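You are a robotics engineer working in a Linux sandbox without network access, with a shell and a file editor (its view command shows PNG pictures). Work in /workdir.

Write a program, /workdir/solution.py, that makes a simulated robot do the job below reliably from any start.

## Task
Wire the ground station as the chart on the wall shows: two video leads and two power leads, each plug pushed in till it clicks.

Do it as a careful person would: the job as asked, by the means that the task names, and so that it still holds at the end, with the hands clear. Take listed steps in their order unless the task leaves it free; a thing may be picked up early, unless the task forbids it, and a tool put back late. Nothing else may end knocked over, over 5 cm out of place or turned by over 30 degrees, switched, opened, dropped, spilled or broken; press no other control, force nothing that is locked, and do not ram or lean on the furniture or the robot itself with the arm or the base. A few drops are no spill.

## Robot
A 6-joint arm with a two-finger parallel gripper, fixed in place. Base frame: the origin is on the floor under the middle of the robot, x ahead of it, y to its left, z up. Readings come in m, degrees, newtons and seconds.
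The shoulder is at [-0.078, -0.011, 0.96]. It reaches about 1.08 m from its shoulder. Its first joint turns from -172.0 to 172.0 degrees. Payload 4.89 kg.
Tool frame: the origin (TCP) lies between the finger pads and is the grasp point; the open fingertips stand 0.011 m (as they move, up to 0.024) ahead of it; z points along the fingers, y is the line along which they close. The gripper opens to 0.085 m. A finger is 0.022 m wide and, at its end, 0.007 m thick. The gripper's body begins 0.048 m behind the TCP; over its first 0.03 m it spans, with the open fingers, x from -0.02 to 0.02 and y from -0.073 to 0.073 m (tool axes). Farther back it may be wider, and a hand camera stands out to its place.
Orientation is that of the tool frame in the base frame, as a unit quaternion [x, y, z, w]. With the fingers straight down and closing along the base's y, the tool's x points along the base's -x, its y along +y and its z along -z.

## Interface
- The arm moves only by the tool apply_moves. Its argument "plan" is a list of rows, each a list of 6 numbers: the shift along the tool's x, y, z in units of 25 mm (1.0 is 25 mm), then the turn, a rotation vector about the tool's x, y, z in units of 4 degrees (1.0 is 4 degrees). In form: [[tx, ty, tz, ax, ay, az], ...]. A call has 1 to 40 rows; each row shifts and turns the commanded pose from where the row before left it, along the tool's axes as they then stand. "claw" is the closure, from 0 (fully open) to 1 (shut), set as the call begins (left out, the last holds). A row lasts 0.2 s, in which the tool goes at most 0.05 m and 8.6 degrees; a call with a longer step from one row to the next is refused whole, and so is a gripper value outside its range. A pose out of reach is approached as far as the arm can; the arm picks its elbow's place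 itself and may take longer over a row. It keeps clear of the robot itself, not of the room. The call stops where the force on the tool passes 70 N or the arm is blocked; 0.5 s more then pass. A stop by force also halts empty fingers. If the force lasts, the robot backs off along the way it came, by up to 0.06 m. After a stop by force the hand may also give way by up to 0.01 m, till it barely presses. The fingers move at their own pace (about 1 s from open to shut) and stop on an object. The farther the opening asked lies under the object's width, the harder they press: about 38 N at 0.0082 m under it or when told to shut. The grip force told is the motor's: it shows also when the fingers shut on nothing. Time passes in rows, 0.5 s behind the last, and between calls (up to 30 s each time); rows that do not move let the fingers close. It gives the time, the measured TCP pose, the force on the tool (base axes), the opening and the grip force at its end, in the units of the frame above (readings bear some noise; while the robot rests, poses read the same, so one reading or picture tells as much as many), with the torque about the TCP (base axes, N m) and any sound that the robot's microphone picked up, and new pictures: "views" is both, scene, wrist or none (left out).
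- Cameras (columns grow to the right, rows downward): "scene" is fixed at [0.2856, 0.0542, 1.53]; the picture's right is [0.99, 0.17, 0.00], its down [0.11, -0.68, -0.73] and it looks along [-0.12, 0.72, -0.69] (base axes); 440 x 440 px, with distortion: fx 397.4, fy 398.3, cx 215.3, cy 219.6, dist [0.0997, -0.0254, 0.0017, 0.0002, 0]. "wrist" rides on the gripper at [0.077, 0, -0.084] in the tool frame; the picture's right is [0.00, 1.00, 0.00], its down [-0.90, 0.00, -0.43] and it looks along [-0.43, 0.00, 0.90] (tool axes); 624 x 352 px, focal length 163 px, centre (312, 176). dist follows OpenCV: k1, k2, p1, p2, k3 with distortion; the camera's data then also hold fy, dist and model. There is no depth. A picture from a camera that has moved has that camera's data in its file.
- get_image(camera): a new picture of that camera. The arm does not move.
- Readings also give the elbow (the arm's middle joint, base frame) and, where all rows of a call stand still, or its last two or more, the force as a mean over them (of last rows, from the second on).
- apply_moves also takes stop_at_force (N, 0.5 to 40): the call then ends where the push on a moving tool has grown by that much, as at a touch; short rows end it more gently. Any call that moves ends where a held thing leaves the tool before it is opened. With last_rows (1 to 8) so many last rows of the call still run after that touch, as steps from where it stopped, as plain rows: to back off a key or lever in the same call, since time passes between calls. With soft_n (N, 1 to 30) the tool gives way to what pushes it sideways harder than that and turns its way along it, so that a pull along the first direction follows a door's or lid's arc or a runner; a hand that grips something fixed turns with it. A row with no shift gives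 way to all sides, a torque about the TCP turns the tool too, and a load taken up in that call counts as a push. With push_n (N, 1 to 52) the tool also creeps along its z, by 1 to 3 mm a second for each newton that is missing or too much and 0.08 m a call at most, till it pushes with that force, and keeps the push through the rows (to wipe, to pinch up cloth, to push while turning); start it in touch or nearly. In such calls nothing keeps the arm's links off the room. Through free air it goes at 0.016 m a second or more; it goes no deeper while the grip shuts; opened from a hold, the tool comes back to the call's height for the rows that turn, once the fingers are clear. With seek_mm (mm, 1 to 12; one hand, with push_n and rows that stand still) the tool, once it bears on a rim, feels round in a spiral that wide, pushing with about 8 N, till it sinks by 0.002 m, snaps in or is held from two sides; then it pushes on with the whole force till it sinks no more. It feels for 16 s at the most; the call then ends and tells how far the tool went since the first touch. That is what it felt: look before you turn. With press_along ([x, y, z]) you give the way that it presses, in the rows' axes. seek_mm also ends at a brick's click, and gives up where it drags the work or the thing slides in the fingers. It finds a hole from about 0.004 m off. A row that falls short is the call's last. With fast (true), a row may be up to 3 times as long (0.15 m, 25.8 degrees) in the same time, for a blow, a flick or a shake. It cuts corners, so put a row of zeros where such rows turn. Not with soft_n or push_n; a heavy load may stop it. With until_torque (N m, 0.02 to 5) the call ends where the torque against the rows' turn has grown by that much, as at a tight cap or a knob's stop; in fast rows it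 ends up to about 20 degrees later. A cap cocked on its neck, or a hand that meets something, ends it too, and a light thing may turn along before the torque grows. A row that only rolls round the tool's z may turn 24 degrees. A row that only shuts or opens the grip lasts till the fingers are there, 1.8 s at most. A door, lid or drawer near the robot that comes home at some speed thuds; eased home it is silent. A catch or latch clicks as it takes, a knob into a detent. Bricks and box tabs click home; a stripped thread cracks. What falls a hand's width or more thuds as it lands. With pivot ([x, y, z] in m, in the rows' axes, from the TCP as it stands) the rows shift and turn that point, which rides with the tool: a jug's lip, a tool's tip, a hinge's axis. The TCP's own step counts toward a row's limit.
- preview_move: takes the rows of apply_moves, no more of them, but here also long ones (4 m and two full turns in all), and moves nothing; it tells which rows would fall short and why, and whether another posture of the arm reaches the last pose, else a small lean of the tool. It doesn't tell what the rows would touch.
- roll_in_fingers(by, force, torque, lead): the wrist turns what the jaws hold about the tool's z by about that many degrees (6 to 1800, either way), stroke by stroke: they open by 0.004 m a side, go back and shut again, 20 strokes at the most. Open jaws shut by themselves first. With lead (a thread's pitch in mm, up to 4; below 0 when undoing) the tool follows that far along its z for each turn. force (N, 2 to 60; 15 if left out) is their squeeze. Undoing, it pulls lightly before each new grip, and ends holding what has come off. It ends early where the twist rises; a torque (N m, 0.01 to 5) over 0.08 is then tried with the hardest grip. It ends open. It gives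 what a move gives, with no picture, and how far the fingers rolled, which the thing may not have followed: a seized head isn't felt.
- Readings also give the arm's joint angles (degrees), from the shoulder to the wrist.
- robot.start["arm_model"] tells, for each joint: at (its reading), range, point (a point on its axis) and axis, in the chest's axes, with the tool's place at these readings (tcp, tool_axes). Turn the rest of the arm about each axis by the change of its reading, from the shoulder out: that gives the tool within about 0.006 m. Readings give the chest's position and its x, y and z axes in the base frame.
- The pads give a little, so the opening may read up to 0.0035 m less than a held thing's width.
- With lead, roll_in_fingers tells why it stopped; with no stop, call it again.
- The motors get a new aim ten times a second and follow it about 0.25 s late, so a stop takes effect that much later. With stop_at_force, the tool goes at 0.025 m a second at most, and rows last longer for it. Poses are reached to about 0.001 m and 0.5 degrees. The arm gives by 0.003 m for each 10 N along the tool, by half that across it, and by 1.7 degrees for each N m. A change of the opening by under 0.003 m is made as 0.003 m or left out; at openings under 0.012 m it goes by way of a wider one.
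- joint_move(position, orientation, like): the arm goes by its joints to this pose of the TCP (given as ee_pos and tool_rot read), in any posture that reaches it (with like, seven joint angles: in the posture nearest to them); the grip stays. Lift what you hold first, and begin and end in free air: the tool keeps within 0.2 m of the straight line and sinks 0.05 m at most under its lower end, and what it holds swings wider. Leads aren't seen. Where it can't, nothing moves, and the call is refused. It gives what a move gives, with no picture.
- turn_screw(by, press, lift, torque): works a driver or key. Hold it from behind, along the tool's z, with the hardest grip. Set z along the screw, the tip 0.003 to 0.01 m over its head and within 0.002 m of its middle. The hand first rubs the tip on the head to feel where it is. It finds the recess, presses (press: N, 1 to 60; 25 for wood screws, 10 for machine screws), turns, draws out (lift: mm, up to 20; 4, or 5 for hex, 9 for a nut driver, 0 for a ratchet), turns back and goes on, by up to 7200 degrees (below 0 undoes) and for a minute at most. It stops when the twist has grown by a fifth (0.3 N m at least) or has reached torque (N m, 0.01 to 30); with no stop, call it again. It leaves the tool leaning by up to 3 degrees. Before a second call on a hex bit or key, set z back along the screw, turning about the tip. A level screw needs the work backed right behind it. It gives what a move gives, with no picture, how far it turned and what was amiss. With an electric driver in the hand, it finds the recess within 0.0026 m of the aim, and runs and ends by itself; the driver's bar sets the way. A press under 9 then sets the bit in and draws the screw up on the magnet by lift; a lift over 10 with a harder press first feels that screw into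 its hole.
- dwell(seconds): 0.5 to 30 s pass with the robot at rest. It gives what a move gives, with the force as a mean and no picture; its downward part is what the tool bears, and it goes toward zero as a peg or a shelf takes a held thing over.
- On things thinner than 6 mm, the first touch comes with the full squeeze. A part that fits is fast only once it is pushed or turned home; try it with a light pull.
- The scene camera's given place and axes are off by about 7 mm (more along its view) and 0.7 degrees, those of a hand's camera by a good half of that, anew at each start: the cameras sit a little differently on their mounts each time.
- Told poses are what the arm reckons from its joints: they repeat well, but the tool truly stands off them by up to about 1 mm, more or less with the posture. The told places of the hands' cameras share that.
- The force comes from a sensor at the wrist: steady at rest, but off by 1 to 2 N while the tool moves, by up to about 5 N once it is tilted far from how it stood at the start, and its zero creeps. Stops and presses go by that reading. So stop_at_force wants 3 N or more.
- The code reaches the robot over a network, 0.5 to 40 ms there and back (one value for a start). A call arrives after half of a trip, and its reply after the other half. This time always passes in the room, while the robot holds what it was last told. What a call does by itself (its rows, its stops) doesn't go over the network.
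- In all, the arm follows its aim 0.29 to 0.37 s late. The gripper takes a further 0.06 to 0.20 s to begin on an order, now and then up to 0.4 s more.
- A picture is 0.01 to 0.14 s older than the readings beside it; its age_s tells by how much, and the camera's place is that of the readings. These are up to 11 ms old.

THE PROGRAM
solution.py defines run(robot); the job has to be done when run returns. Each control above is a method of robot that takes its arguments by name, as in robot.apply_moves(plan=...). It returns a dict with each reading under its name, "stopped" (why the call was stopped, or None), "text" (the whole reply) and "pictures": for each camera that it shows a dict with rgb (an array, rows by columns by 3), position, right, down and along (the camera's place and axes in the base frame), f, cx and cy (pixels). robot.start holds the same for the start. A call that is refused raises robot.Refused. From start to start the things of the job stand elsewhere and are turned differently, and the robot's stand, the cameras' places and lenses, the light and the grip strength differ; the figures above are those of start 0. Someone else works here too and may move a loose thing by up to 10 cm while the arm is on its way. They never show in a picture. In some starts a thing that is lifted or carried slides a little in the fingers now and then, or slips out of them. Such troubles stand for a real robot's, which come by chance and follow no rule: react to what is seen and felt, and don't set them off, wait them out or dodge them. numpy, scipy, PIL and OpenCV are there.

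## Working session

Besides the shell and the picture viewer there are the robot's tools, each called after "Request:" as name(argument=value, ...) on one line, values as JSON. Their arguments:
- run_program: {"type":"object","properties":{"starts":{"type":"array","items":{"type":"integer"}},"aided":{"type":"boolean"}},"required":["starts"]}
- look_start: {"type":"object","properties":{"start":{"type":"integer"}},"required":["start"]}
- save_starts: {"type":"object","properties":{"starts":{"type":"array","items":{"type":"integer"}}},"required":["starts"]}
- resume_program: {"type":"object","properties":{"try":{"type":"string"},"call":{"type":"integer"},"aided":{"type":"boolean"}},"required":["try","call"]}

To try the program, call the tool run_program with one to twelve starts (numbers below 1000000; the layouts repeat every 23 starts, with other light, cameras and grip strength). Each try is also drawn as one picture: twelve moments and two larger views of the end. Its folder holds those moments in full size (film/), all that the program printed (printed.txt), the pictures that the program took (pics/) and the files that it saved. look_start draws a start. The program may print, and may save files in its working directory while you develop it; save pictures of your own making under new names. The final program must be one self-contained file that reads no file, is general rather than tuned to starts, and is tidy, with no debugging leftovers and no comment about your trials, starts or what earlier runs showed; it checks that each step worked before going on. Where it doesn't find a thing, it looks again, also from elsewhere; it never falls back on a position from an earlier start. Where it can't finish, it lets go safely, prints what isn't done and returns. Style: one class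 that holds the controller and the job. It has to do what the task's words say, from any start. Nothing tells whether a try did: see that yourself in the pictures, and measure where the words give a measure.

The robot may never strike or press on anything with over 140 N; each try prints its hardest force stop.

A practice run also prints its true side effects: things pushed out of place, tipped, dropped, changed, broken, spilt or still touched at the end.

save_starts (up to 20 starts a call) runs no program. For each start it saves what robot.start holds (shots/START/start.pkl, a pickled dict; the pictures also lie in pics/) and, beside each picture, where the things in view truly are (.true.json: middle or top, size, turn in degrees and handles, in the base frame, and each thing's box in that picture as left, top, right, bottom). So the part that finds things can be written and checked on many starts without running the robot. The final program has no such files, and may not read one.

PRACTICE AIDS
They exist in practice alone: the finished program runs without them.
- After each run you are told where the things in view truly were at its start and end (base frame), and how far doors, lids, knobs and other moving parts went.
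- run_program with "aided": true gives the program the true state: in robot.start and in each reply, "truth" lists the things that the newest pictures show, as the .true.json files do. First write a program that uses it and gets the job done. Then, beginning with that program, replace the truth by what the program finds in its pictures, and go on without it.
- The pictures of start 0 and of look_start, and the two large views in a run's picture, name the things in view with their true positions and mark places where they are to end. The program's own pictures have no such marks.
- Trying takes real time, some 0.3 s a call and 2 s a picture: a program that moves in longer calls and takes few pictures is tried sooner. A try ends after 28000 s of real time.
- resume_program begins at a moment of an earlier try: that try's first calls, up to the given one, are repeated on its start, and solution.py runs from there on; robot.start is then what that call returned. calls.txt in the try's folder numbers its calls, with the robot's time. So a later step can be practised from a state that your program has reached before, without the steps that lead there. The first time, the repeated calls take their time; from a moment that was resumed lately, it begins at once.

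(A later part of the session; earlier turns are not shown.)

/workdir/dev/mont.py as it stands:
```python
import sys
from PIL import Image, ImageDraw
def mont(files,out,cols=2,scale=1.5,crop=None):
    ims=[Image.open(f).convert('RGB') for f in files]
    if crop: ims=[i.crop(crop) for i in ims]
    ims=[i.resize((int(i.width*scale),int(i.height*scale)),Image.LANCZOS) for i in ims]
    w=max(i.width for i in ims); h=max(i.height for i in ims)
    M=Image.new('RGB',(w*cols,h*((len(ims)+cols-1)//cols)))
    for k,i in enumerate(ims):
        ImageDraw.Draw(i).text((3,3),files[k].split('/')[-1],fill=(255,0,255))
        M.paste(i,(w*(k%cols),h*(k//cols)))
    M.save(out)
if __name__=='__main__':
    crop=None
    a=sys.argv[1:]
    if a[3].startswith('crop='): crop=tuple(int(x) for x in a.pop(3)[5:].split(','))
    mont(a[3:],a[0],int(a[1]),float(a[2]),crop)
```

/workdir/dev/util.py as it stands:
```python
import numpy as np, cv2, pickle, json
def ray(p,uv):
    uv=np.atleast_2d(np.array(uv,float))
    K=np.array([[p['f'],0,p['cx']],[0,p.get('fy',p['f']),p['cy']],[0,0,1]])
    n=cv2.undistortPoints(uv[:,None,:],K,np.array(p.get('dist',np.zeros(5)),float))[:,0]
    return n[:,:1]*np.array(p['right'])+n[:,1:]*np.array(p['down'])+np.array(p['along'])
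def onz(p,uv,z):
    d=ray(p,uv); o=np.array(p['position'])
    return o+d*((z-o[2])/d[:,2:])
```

Request:
run_program(starts=[4])

```text
start 4: the program ran to its end; ended at 178 s after 130 calls; force stops 0; side effects: none; picture: runs/007_start4/film.png
truly, at the start (base frame, m): yellow video lead middle [0.197, 0.5, 0.743]; yellow video plug middle [0.296, 0.565, 0.746], turned -68.0 degrees; yellow video plug middle [0.314, 0.522, 0.746], turned -68.0 degrees; white video lead middle [0.11, 0.652, 0.743]; white video plug middle [0.162, 0.759, 0.746], turned -37.0 degrees; white video plug middle [0.198, 0.732, 0.746], turned -37.0 degrees; red power lead middle [0.132, 0.566, 0.743]; red power plug middle [0.205, 0.658, 0.746], turned -50.0 degrees; red power plug middle [0.234, 0.623, 0.746], turned -50.0 degrees; green power lead middle [-0.007, 0.756, 0.743]; green power plug middle [0.091, 0.819, 0.746], turned -69.0 degrees; green power plug middle [0.108, 0.776, 0.746], turned -69.0 degrees
truly, at the end (base frame, m): yellow video lead middle [0.197, 0.5, 0.743]; yellow video plug middle [0.296, 0.565, 0.746], turned -68.0 degrees; yellow video plug middle [0.314, 0.522, 0.746], turned -68.0 degrees; white video lead middle [0.154, 0.658, 0.755]; white video plug middle [0.162, 0.76, 0.746], turned -35.0 degrees; white video plug middle [0.242, 0.757, 0.786], turned -45.0 degrees; red power lead middle [0.195, 0.592, 0.753]; red power plug middle [0.204, 0.661, 0.746], turned -59.0 degrees; red power plug middle [0.289, 0.7, 0.784], turned -44.0 degrees; green power lead middle [-0.007, 0.756, 0.743]; green power plug middle [0.091, 0.819, 0.746], turned -69.0 degrees; green power plug middle [0.108, 0.776, 0.746], turned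 -69.0 degrees
3 -0. ] deg [-0.28  0.2  -0.2 ] F [-6.6, -5.4, 1.2] w 0.0127 32.9 None None [62.4, 41.6, 0.0, 86.6, 135.5, 92.4, 17.5] 160.9
## off 0 0 -4 true -0.8 0.3 -> depth 3.7 -0.2 -0.2 False [-0.8 -8.5  1.2] None
go [0.2783 0.6904 0.8088] err mm [ 2.4  1.  -0.1] deg [ 0.01 -0.18 -0.31] F [0.2, 0.0, 0.2] w 0.0127 33.0 None None [62.6, 41.0, 0.0, 88.0, 136.7, 92.6, 17.7] 162.1
go [0.2749 0.6864 0.8022] err mm [ 0.2  0.1 -0.4] deg [-0.08  0.    0.2 ] F [-0.6, 0.7, 0.8] w 0.0127 32.9 None None [64.1, 40.0, 0.0, 97.3, 156.2, 96.4, 17.8] 163.2
go [0.2756 0.6871 0.8022] err mm [-0.6 -0.1  0.1] deg [ 0.32 -0.08  0.24] F [-0.8, 0.2, 1.1] w 0.0127 32.3 None None [64.0, 40.0, 0.0, 97.6, 156.9, 96.3, 17.8] 164.1
go [0.2827 0.6942 0.8022] err mm [-2.3 -1.8 -0.1] deg [-0.48  0.24 -0.23] F [-7.6, -7.5, 2.2] w 0.0127 33.2 None None [63.9, 40.7, 0.0, 95.6, 154.8, 96.4, 18.1] 166.0
## off 0 0 8 true -0.5 0.3 -> depth 3.0 -0.2 -0.4 False [ -0.1 -10.7   2.2] None
go [0.2754 0.6875 0.8021] err mm [ 2.2  1.8 -0.3] deg [ 0.38 -0.17  0.13] F [-0.2, 0.7, 0.9] w 0.0127 32.5 None None [63.9, 40.3, 0.0, 97.0, 156.7, 96.3, 17.9] 167.1
go [0.2781 0.6882 0.8102] err mm [-0.  -0.5  0.3] deg [-0.05 -0.19  0.07] F [-0.4, -0.3, -0.5] w 0.0127 32.7 None None [63.0, 39.8, 0.0, 91.6, 142.8, 93.9, 17.5] 168.2
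go [0.2796 0.6896 0.8102] err mm [0.6 0.2 0.3] deg [-0.06  0.42  0.11] F [-0.6, -0.3, -0.3] w 0.0127 32.8 None None [62.8, 40.0, 0.0, 91.0, 142.3, 93.4, 17.4] 169.2
clock: 175.0
ee_pos: [0.2859, 0.698, 0.8098]
tool_rot: [-0.38, 0.924, 0.015, 0.043]
force: [-3.3, -1.9, 1.4]
mean force: [-7.82, -7.65, 1.24]
torque: [0.03, -0.06, 0.02]
gripper_width: 0.0127
finger_force: 32.8
joint angles: [62.2, 42.3, 0.0, 83.9, 131.2, 91.9, 17.4]
elbow: [0.1878, 0.256, 1.274]
joints allow a turn about the tool's z of: [150.0, -190.0]
the tool went since the first touch: [0.0044, 0.0066, -0.0008]
chest position: [-0.0001, 0.0001, 0.96]
chest axes: [[1.0, -0.0001, 0.0001], [0.0001, 1.0, 0.0001], [-0.0001, -0.0001, 1.0]]
stopped in row 5: it sank and bears again, or is held from two sides; the commanded pose is now the measured one
## 5.7424571451707065 -0.19687472002271775 -0.45354062059355105
go [0.2859 0.698  0.8098] err mm [ 0.1  0.  -0.3] deg [ 0.09 -0.27  0.22] F [-0.6, 0.4, 0.3] w 0.0259 0.0 None None [62.8, 41.1, 0.0, 89.5, 142.2, 93.8, 17.3] 176.3
go [0.2718 0.6839 0.8695] err mm [-0.3  0.5 -0.1] deg [-0.11  0.04 -0.28] F [-0.2, 0.3, 0.2] w 0.0259 0.0 None None [63.4, 34.3, 0.0, 90.6, 136.3, 93.8, 18.3] 177.7
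```

```bash
cd /workdir; R=$(ls -d runs/*|tail -1); grep -v "^go" $R/printed.txt
```

```text
## off 0 0 0 true 0.0 -0.6 -> depth 7.2 -0.1 -0.4 False [-0.9 -3.5  1.6] None
## off 0 1 0 true 0.2 1.3 -> depth 5.1 -0.1 -0.2 False [-0.4 -7.4  0.4] None
## off 0 -1 0 true 0.5 -0.7 -> depth 7.1 0.1 -0.3 False [ 0.9 -3.6  3.7] None
## off 0 1.7 0 true -0.4 1.7 -> depth 6.9 -0.1 -0.2 False [-1.8 -3.7 -1.4] None
## off 0 -1.7 0 true 0.2 -2.2 -> depth 2.4 -0.1 -0.4 True [ 0.1 -0.6  2.4] None
## off 0 2.5 0 true 0.0 2.4 -> depth 0.8 -0.4 2.8 True [-0.4 -2.4 -0.8] None
## off 0 -2.5 0 true 0.4 -2.3 -> depth 0.4 -0.0 -3.2 True [-0.8 -2.2  0.9] None
## off 1.5 0 0 true 1.4 -0.3 -> depth 5.5 0.0 -0.4 False [-3.  -7.1  1.8] None
## off -1.5 0 0 true -2.0 0.3 -> depth 7.2 -0.2 -0.5 False [ 2.3 -2.   1.6] None
## off 2.5 0 0 true 2.9 0.3 -> depth 0.6 2.8 -0.1 True [-1.1 -1.6  0.6] None
## off -2.5 0 0 true -2.5 0.2 -> depth 0.5 -2.6 -0.2 True [-0.7 -2.   0. ] None
## off 0 0 4 true -0.1 0.4 -> depth 5.2 -0.3 -0.2 True [-0.8 -0.6  0.7] None
## off 0 0 -4 true -0.2 -0.2 -> depth 6.5 -0.3 -0.4 False [-2.8 -5.5 -0.2] None
## off 0 0 8 true 0.2 -1.3 -> depth 4.3 -0.2 0.0 True [-0.9 -1.3  0.5] None
clock: 89.5
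ee_pos: [0.2366, 0.7516, 0.8078]
tool_rot: [-0.383, 0.92, 0.03, 0.074]
force: [-3.8, -1.8, 2.0]
mean force: [-6.58, -5.85, 1.62]
torque: [0.09, -0.16, -0.05]
gripper_width: 0.0132
finger_force: 32.8
joint angles: [67.9, 46.1, 0.0, 78.6, 133.0, 93.6, 22.5]
elbow: [0.1691, 0.286, 1.2549]
joints allow a turn about the tool's z of: [150.0, -190.0]
the tool went since the first touch: [0.0097, 0.0109, -0.0028]
chest position: [-0.0001, 0.0001, 0.96]
chest axes: [[1.0, -0.0001, 0.0001], [0.0001, 1.0, 0.0001], [-0.0001, -0.0001, 1.0]]
heard: snap
stopped in row 5: it sank and bears again, or is held from two sides; the commanded pose is now the measured one
## 14.412430020992526 -0.32004885581408954 -0.5473851802144658
## off 0 0 0 true 0.1 -0.2 -> depth 2.8 -0.5 -1.0 False [-0.4 -7.9  0.3] None
## off 0 1 0 true 0.2 1.5 -> depth 3.7 -0.4 -0.4 False [-0.6 -7.9  0.8] None
## off 0 -1 0 true -0.0 -1.6 -> depth 2.8 -0.2 -0.6 False [-0.7 -9.5  2.5] None
## off 0 1.7 0 true -0.1 1.2 -> depth 2.8 -0.1 -0.4 False [-0.4 -8.6 -1.1] None
## off 0 -1.7 0 true 0.6 -1.7 -> depth 0.2 -0.2 -0.3 True [-0.8 -0.9  2.8] None
## off 0 2.5 0 true 0.1 2.8 -> depth 2.9 -0.2 -0.2 False [ 1.2 -8.3 -1.8] None
## off 0 -2.5 0 true 0.4 -3.0 -> depth 0.3 0.6 -3.4 True [-0.5 -1.9  0.4] None
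## off 1.5 0 0 true 1.4 -0.3 -> depth 2.7 -0.3 -0.5 False [-3.7 -8.4  0.3] None
## off -1.5 0 0 true -1.5 -0.6 -> depth 0.1 -0.2 -0.3 True [ 2.1 -0.8 -0.2] None
## off 2.5 0 0 true 2.2 -0.4 -> depth 2.9 0.2 -0.4 False [-5.9 -8.3  1.7] None
## off -2.5 0 0 true -2.7 -0.4 -> depth 1.5 -0.3 -0.4 True [ 2.5 -1.8  1.1] None
## off 0 0 4 true -0.7 -0.2 -> depth 2.9 -0.3 -0.4 False [-0.3 -7.8  0. ] None
## off 0 0 -4 true -0.8 0.3 -> depth 3.7 -0.2 -0.2 False [-0.8 -8.5  1.2] None
## off 0 0 8 true -0.5 0.3 -> depth 3.0 -0.2 -0.4 False [ -0.1 -10.7   2.2] None
clock: 175.0
ee_pos: [0.2859, 0.698, 0.8098]
tool_rot: [-0.38, 0.924, 0.015, 0.043]
force: [-3.3, -1.9, 1.4]
mean force: [-7.82, -7.65, 1.24]
torque: [0.03, -0.06, 0.02]
gripper_width: 0.0127
finger_force: 32.8
joint angles: [62.2, 42.3, 0.0, 83.9, 131.2, 91.9, 17.4]
elbow: [0.1878, 0.256, 1.274]
joints allow a turn about the tool's z of: [150.0, -190.0]
the tool went since the first touch: [0.0044, 0.0066, -0.0008]
chest position: [-0.0001, 0.0001, 0.96]
chest axes: [[1.0, -0.0001, 0.0001], [0.0001, 1.0, 0.0001], [-0.0001, -0.0001, 1.0]]
stopped in row 5: it sank and bears again, or is held from two sides; the commanded pose is now the measured one
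## 5.7424571451707065 -0.19687472002271775 -0.45354062059355105
```

```bash
cd /workdir; cat > dev/t3.py <<'E'
from ba0 import *
from scipy.optimize import minimize
def P(p,X):
    C=np.column_stack([p['right'],p['down'],p['along']]); q=(X-p['position'])@C; n=q[...,:2]/q[...,2:]
    k=p.get('dist',np.zeros(5)); x,y=n[...,0],n[...,1]; r=x*x+y*y; g=1+k[0]*r+k[1]*r*r+k[4]*r**3
    return np.stack([(x*g+2*k[2]*x*y+k[3]*(r+2*x*x))*p['f']+p['cx']-.5,(y*g+k[2]*(r+2*y*y)+2*k[3]*x*y)*p.get('fy',p['f'])+p['cy']-.5],-1)
def classes(rgb):
    I=cv2.GaussianBlur(rgb.astype(np.float32),(0,0),0.7)+6; r,g,b=np.log(I).transpose(2,0,1)
    ramp=lambda x,a,b:np.clip((x-a)/(b-a),0,1)
    blue=ramp(b-r,0.25,0.5)*ramp(b-g,0.05,0.2)
    orange=ramp(r-g,0.55,0.7)*ramp(g-b,0.3,0.55)*ramp(r,np.log(60),np.log(90))
    dark=ramp(-np.maximum(r,b),-np.log(75),-np.log(50))*ramp(-abs(r-b),-0.6,-0.4)
    return np.dstack([blue,orange,dark])
if __name__=='__main__':
    ims=[]
    for s in list(range(0,40,3))[:12]:
        d=pickle.load(open(f'shots/{s}/start.pkl','rb')); c=classes(d['pictures']['scene']['rgb'])
        ims.append((c*255).astype(np.uint8)[...,[0,2,1]])
    cv2.imwrite('v/a.png',np.vstack([np.hstack(ims[i:i+4]) for i in (0,4,8)]))
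E
python3 dev/t3.py; python3 dev/mont.py v/b.png 5 0.85 shots/{20..39}/pics/000_scene.png
```

```text
(no output)
```

View /workdir/v/a.png

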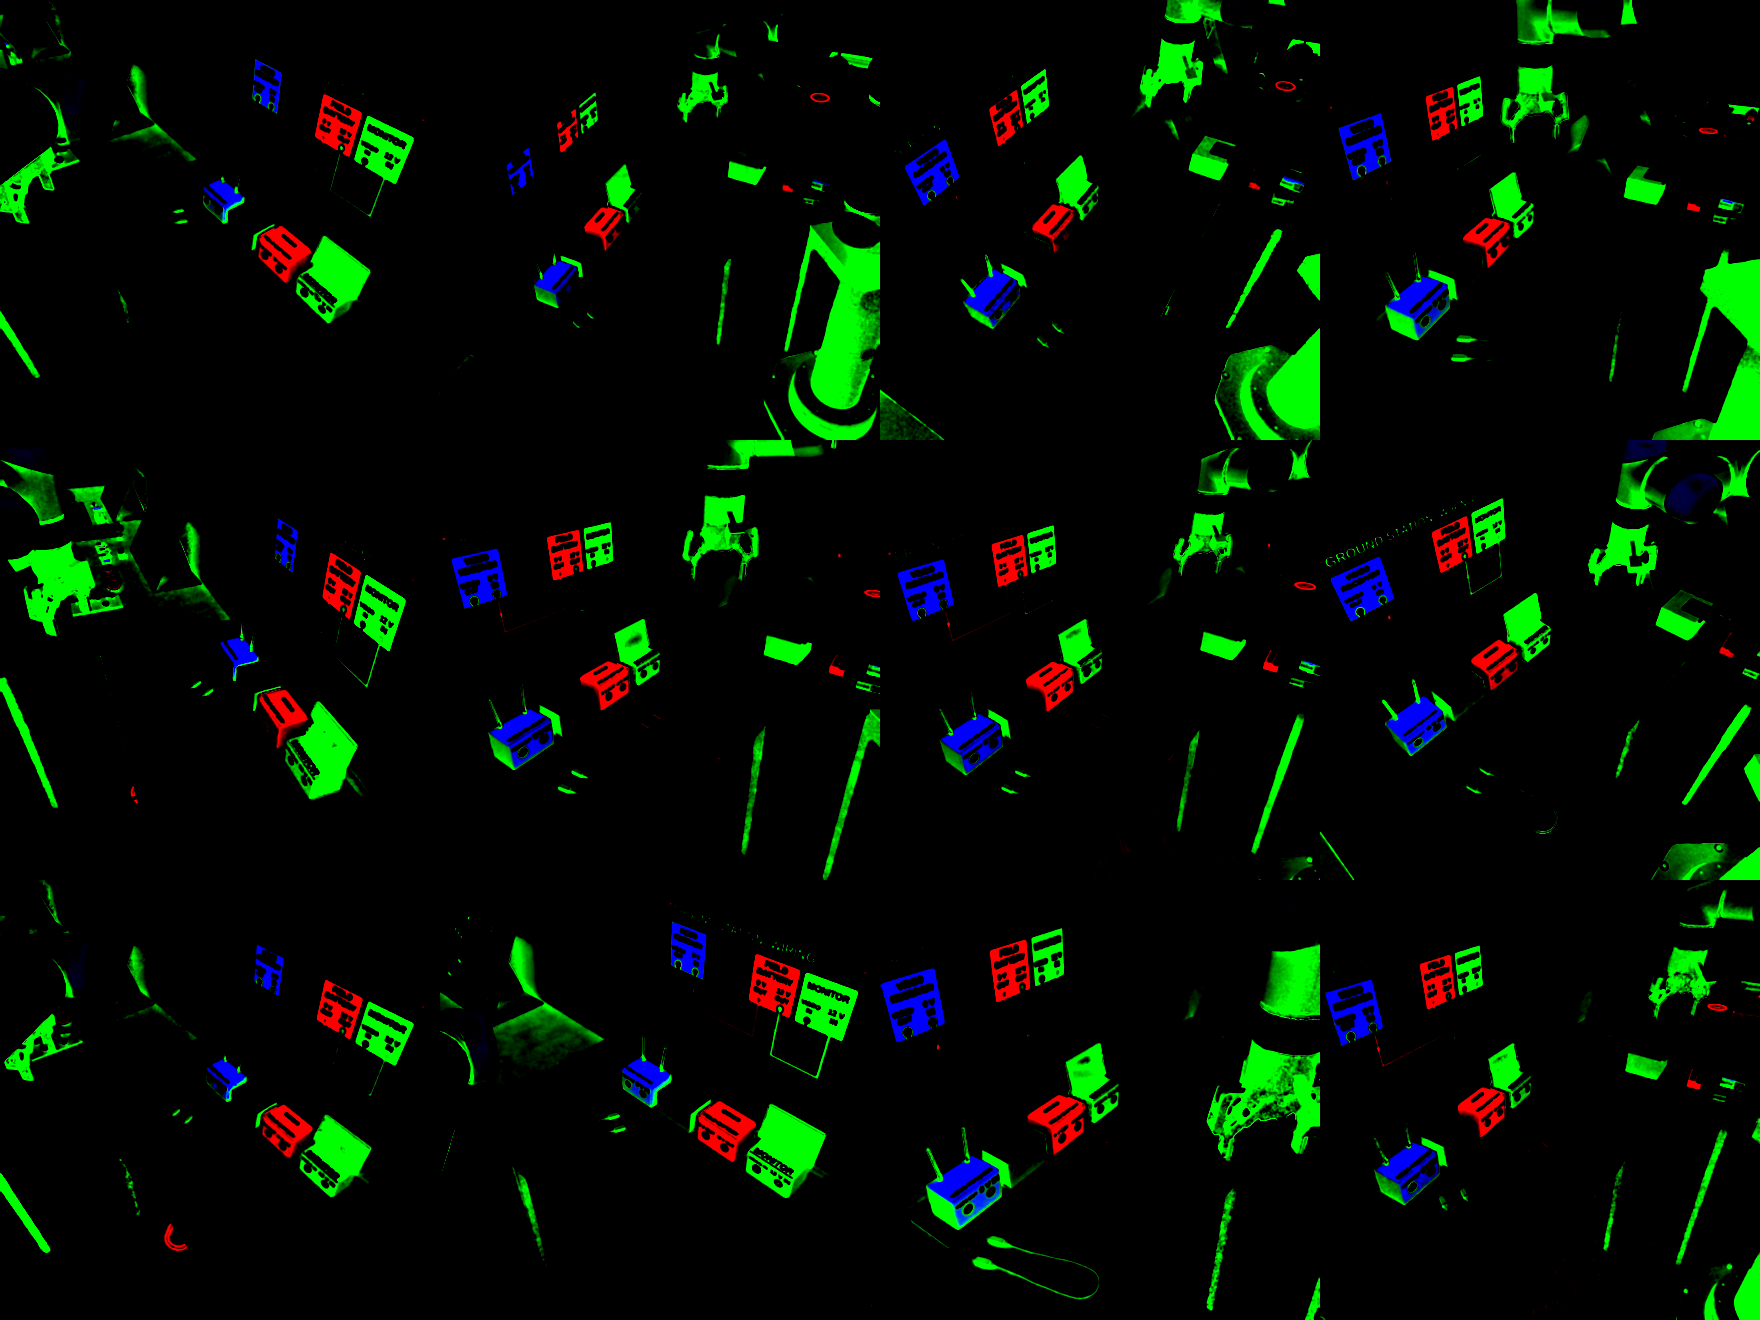

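View /workdir/v/b.png

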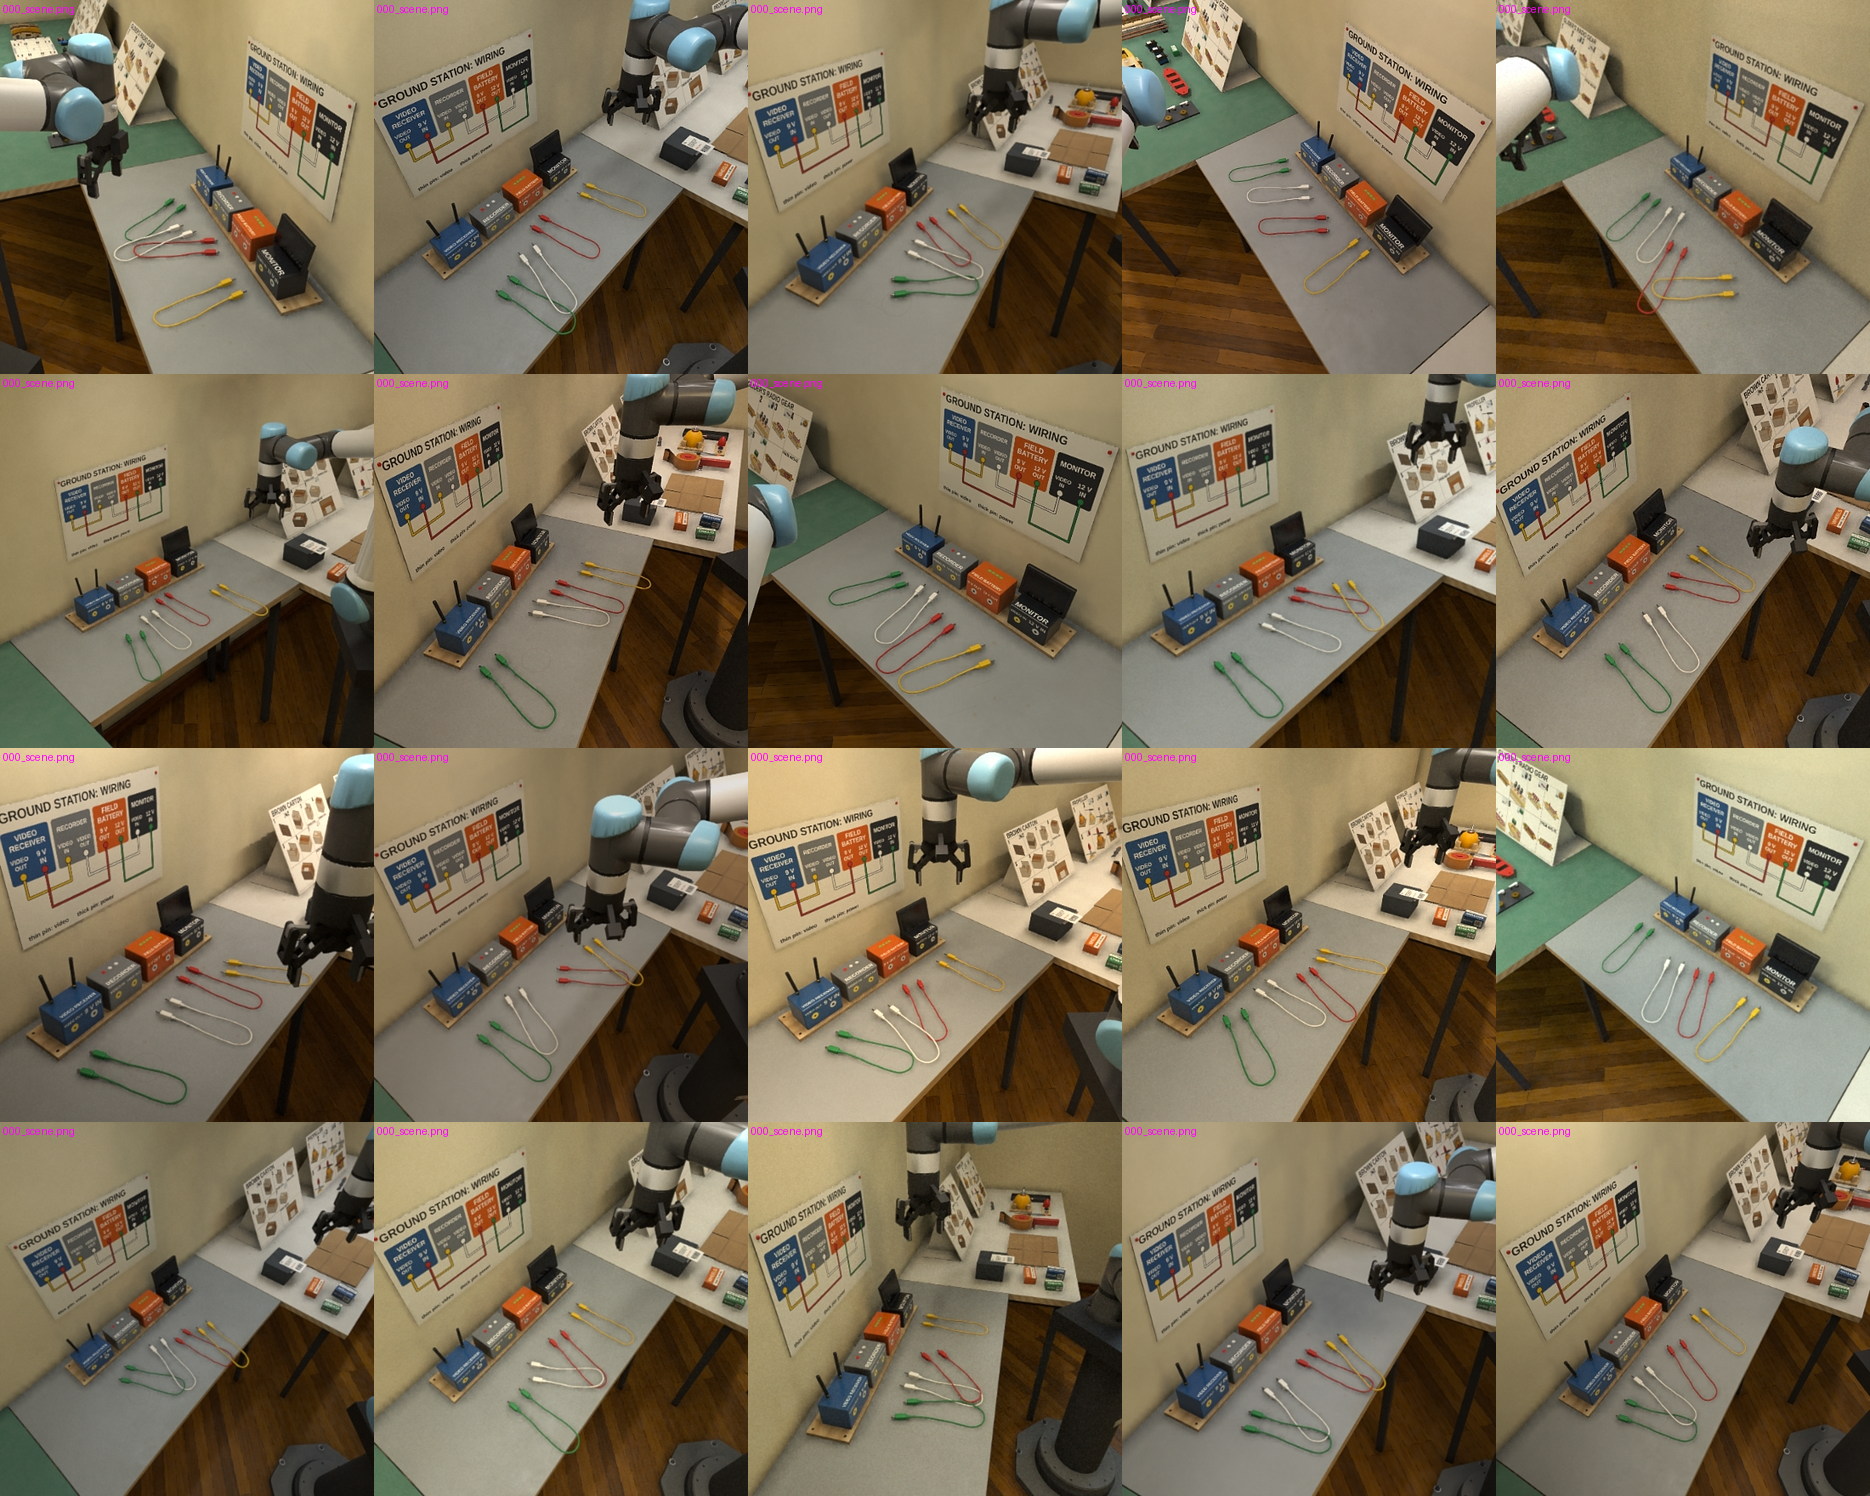

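```bash
cd /workdir; cat > dev/t4.py <<'E'
from t3 import *
import itertools
def frame(x):
    n=np.array([np.cos(x[3]),np.sin(x[3]),0]); return np.array([np.cross(n,Z),n,Z])
def box(s0,s1,n0,n1,z0,z1): return np.array(list(itertools.product((s0,s1),(n0,n1),(z0,z1))))
BOX=[box(-.026,.078,0,.072,.014,.082),box(.099,.203,0,.072,.014,.082),box(.224,.328,0,.072,.014,.090),box(.359,.463,0,.072,.014,.082),np.array([[s,n,z] for s in(.35,.472) for n,z in((.06,.082),(.08,.17))])]
def render(p,x):
    F=frame(x); lab=np.zeros(p['rgb'].shape[:2],np.uint8)
    W=[b@F+x[:3] for b in BOX]
    for k in sorted(range(5),key=lambda k:-abs((W[k].mean(0)-p['position'])@F[0])+0.001*k):
        cv2.fillConvexPoly(lab,cv2.convexHull(np.round(P(p,W[k])*16).astype(np.int32)),(1,4,2,3,3)[k],shift=4)
    return lab
def find(p):
    c=classes(p['rgb']); blobs=[]
    for k in (0,1):
        m=cv2.morphologyEx((c[...,k]>0.5).astype(np.uint8),cv2.MORPH_CLOSE,np.ones((7,7)))
        n,l,st,ce=cv2.connectedComponentsWithStats(m)
        blobs.append([ce[i] for i in np.argsort(-st[1:,4])[:3]+1 if st[i,4]>80])
    out=[]
    for a,b in itertools.product(*blobs):
        r=ray(p,[a+.5,b+.5]); 
        if (r[:,2]>-0.1).any(): continue
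        r=r/-r[:,2:]; h=0.25/np.linalg.norm(r[0]-r[1]); A,B=p['position']+r*h; u=(B-A)/.25; n=np.cross(Z,u)
        if n@A<0: continue
        x=np.r_[A-u*.026-n*.025-Z*.065,np.arctan2(n[1],n[0])]
        def cost(x):
            lab=render(p,x); s=0
            for k in range(3):
                m=(lab==k+1).astype(np.uint8)
                if m.sum()<20: continue
                ring=cv2.dilate(m,np.ones((9,9)))>m
                s+=c[...,k][m>0].sum()/(m.sum()+c[...,k][ring].sum())
            return -s/3
        r=minimize(cost,x,method='Nelder-Mead',options=dict(initial_simplex=x+np.vstack([np.zeros(4),np.diag([.015,.015,.015,.05])]),maxfev=150))
        out.append((round(-r.fun,2),r.x,x))
    return sorted(out,key=lambda o:-o[0])
if __name__=='__main__':
  R={}
  for s in range(40):
    d=pickle.load(open(f'shots/{s}/start.pkl','rb')); o=find(d['pictures']['scene']); x=o[0][1]; R[s]=x
    print(s,[(a,round(b[2],3)) for a,b,_ in o],x[:3].round(3),np.degrees(x[3]).round(1),o[0][2][:3].round(3),np.degrees(o[0][2][3]).round(1))
  pickle.dump(R,open('dev/st.pkl','wb'))
E
time python3 dev/t4.py
```

```text
0 [(np.float64(0.6), np.float64(0.727)), (np.float64(0.42), np.float64(0.935)), (np.float64(0.24), np.float64(0.972)), (np.float64(0.16), np.float64(1.172))] [0.126 0.915 0.727] 43.7 [0.131 0.906 0.743] 43.3
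1 [(np.float64(0.58), np.float64(0.672)), (np.float64(0.35), np.float64(0.761)), (np.float64(0.17), np.float64(1.173))] [0.215 0.856 0.672] 42.5 [0.153 0.861 0.747] 44.6
2 [(np.float64(0.66), np.float64(0.706)), (np.float64(0.41), np.float64(0.786)), (np.float64(0.38), np.float64(1.043)), (np.float64(0.22), np.float64(1.084)), (np.float64(0.12), np.float64(1.24)), (np.float64(0.03), np.float64(1.279))] [0.126 0.909 0.706] 45.7 [0.128 0.904 0.705] 46.4
3 [(np.float64(0.51), np.float64(0.699)), (np.float64(0.23), np.float64(0.838)), (np.float64(0.12), np.float64(1.285))] [0.179 0.903 0.699] 42.8 [0.143 0.913 0.734] 44.6
4 [(np.float64(0.64), np.float64(0.731)), (np.float64(0.42), np.float64(0.972)), (np.float64(0.14), np.float64(1.313))] [0.135 0.927 0.731] 44.8 [0.133 0.923 0.732] 45.1
5 [(np.float64(0.55), np.float64(0.651)), (np.float64(0.26), np.float64(0.861)), (np.float64(0.07), np.float64(1.34))] [0.397 0.915 0.651] 43.2 [0.2   0.961 0.768] 44.8
6 [(np.float64(0.55), np.float64(0.689)), (np.float64(0.38), np.float64(0.859)), (np.float64(0.23), np.float64(1.34)), (np.float64(0.18), np.float64(1.093)), (np.float64(0.05), np.float64(1.365))] [0.243 0.89  0.689] 41.8 [0.191 0.89  0.752] 46.1
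7 [(np.float64(0.6), np.float64(0.713)), (np.float64(0.41), np.float64(0.945)), (np.float64(0.16), np.float64(1.174))] [0.23  0.897 0.713] 42.5 [0.202 0.895 0.736] 43.9
8 [(np.float64(0.57), np.float64(0.693)), (np.float64(0.34), np.float64(0.869)), (np.float64(0.17), np.float64(1.189))] [0.171 0.815 0.693] 43.4 [0.114 0.82  0.755] 45.2
9 [(np.float64(0.59), np.float64(0.693)), (np.float64(0.36), np.float64(0.977)), (np.float64(0.11), np.float64(1.138)), (np.float64(0.04), np.float64(1.188))] [0.259 0.737 0.693] 43.2 [0.187 0.754 0.746] 43.7
10 [(np.float64(0.61), np.float64(0.709)), (np.float64(0.42), np.float64(0.949)), (np.float64(0.19), np.float64(1.138))] [0.167 0.975 0.709] 42.6 [0.135 0.972 0.734] 44.1
11 [(np.float64(0.64), np.float64(0.713)), (np.float64(0.47), np.float64(0.966)), (np.float64(0.12), np.float64(1.188))] [0.325 0.908 0.713] 44.0 [0.257 0.899 0.748] 45.8
12 [(np.float64(0.58), np.float64(0.694)), (np.float64(0.38), np.float64(0.914)), (np.float64(0.1), np.float64(1.208))] [0.321 0.921 0.694] 45.7 [0.327 0.92  0.705] 47.0
13 [(np.float64(0.63), np.float64(0.692)), (np.float64(0.41), np.float64(0.858)), (np.float64(0.11), np.float64(1.279))] [0.315 0.901 0.692] 44.0 [0.249 0.894 0.736] 46.0
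14 [(np.float64(0.61), np.float64(0.711)), (np.float64(0.43), np.float64(0.96)), (np.float64(0.16), np.float64(1.215))] [0.124 0.852 0.711] 45.8 [0.124 0.833 0.72 ] 45.9
15 [(np.float64(0.57), np.float64(0.7)), (np.float64(0.4), np.float64(0.992)), (np.float64(0.12), np.float64(1.157))] [0.179 0.892 0.7  ] 44.4 [0.106 0.89  0.741] 45.4
16 [(np.float64(0.56), np.float64(0.719)), (np.float64(0.39), np.float64(0.923)), (np.float64(0.2), np.float64(1.097))] [0.245 0.848 0.719] 43.2 [0.239 0.857 0.741] 41.7
17 [(np.float64(0.61), np.float64(0.716)), (np.float64(0.42), np.float64(0.973)), (np.float64(0.17), np.float64(1.146)), (np.float64(0.1), np.float64(1.168))] [0.316 0.894 0.716] 43.7 [0.267 0.886 0.744] 45.7
18 [(np.float64(0.6), np.float64(0.698)), (np.float64(0.45), np.float64(0.932)), (np.float64(0.19), np.float64(1.119)), (np.float64(0.13), np.float64(1.271))] [0.166 0.96  0.698] 43.2 [0.117 0.961 0.731] 44.4
19 [(np.float64(0.49), np.float64(0.692)), (np.float64(0.38), np.float64(0.917)), (np.float64(0.18), np.float64(1.156)), (np.float64(0.1), np.float64(1.341)), (np.float64(0.02), np.float64(1.341))] [0.158 0.837 0.692] 48.3 [0.167 0.796 0.723] 51.9
20 [(np.float64(0.57), np.float64(0.715)), (np.float64(0.52), np.float64(0.681)), (np.float64(0.32), np.float64(0.89))] [0.187 0.86  0.715] 45.3 [0.192 0.861 0.727] 45.9
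21 [(np.float64(0.64), np.float64(0.717)), (np.float64(0.46), np.float64(0.942)), (np.float64(0.21), np.float64(1.125)), (np.float64(0.14), np.float64(0.993))] [0.227 0.859 0.717] 43.8 [0.2   0.854 0.749] 45.7
22 [(np.float64(0.58), np.float64(0.719)), (np.float64(0.35), np.float64(0.996)), (np.float64(0.17), np.float64(1.136)), (np.float64(0.14), np.float64(1.291))] [0.272 0.861 0.719] 43.3 [0.223 0.867 0.753] 45.1
23 [(np.float64(0.61), np.float64(0.71)), (np.float64(0.4), np.float64(0.898)), (np.float64(0.24), np.float64(0.926)), (np.float64(0.21), np.float64(1.114))] [0.141 0.933 0.71 ] 43.4 [0.144 0.917 0.739] 43.0
24 [(np.float64(0.58), np.float64(0.705)), (np.float64(0.39), np.float64(0.912)), (np.float64(0.21), np.float64(0.973)), (np.float64(0.16), np.float64(1.159)), (np.float64(0.11), np.float64(0.976)), (np.float64(0.02), np.float64(1.372))] [0.163 0.887 0.705] 44.4 [0.167 0.881 0.715] 44.1
25 [(np.float64(0.59), np.float64(0.699)), (np.float64(0.36), np.float64(0.915)), (np.float64(0.08), np.float64(1.393))] [0.185 0.892 0.699] 43.5 [0.078 0.876 0.764] 45.6
26 [(np.float64(0.58), np.float64(0.679)), (np.float64(0.39), np.float64(0.948)), (np.float64(0.18), np.float64(1.143)), (np.float64(0.16), np.float64(1.228))] [0.213 0.882 0.679] 43.0 [0.132 0.904 0.741] 44.2
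27 [(np.float64(0.65), np.float64(0.711)), (np.float64(0.47), np.float64(0.931)), (np.float64(0.23), np.float64(1.053)), (np.float64(0.17), np.float64(1.194))] [0.135 0.926 0.711] 43.8 [0.137 0.921 0.717] 43.8
28 [(np.float64(0.62), np.float64(0.701)), (np.float64(0.39), np.float64(0.936)), (np.float64(0.12), np.float64(1.245))] [0.298 0.92  0.701] 44.9 [0.21  0.913 0.752] 46.9
29 [(np.float64(0.59), np.float64(0.747)), (np.float64(0.41), np.float64(0.762)), (np.float64(0.19), np.float64(1.198))] [0.224 0.905 0.747] 44.8 [0.21 0.91 0.76] 45.4
30 [(np.float64(0.6), np.float64(0.711)), (np.float64(0.41), np.float64(0.98)), (np.float64(0.17), np.float64(1.154))] [0.236 0.895 0.711] 44.2 [0.174 0.896 0.752] 45.8
31 [(np.float64(0.58), np.float64(0.703)), (np.float64(0.41), np.float64(0.916)), (np.float64(0.19), np.float64(1.126))] [0.167 0.827 0.703] 43.9 [0.129 0.83  0.746] 43.9
32 [(np.float64(0.55), np.float64(0.718)), (np.float64(0.38), np.float64(0.979)), (np.float64(0.17), np.float64(1.128))] [0.203 0.756 0.718] 45.7 [0.184 0.765 0.735] 43.9
33 [(np.float64(0.56), np.float64(0.72)), (np.float64(0.41), np.float64(0.97)), (np.float64(0.1), np.float64(1.174)), (np.float64(0.08), np.float64(1.247))] [0.181 0.967 0.72 ] 45.0 [0.113 0.976 0.766] 45.0
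34 [(np.float64(0.53), np.float64(0.693)), (np.float64(0.36), np.float64(0.886)), (np.float64(0.21), np.float64(0.96)), (np.float64(0.19), np.float64(1.118))] [0.28  0.908 0.693] 45.1 [0.282 0.906 0.697] 46.2
35 [(np.float64(0.58), np.float64(0.708)), (np.float64(0.38), np.float64(0.922)), (np.float64(0.19), np.float64(1.101))] [0.341 0.888 0.708] 44.0 [0.321 0.888 0.741] 45.7
36 [(np.float64(0.53), np.float64(0.716)), (np.float64(0.35), np.float64(0.922)), (np.float64(0.18), np.float64(1.119))] [0.281 0.899 0.716] 41.9 [0.262 0.906 0.752] 42.5
37 [(np.float64(0.55), np.float64(0.67)), (np.float64(0.32), np.float64(0.858)), (np.float64(0.14), np.float64(1.097))] [0.235 0.8   0.67 ] 40.6 [0.126 0.829 0.76 ] 45.6
38 [(np.float64(0.58), np.float64(0.733)), (np.float64(0.34), np.float64(0.902)), (np.float64(0.17), np.float64(1.192))] [0.134 0.882 0.733] 43.9 [0.107 0.891 0.76 ] 45.5
39 [(np.float64(0.57), np.float64(0.687)), (np.float64(0.37), np.float64(0.902)), (np.float64(0.18), np.float64(1.115))] [0.282 0.849 0.687] 42.9 [0.233 0.856 0.75 ] 45.2/workdir/dev/t4.py:11: RuntimeWarning: invalid value encountered in cast
  cv2.fillConvexPoly(lab,cv2.convexHull(np.round(P(p,W[k])*16).astype(np.int32)),(1,4,2,3,3)[k],shift=4)

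real	3m5.320s
user	3m4.735s
sys	0m0.404s
```

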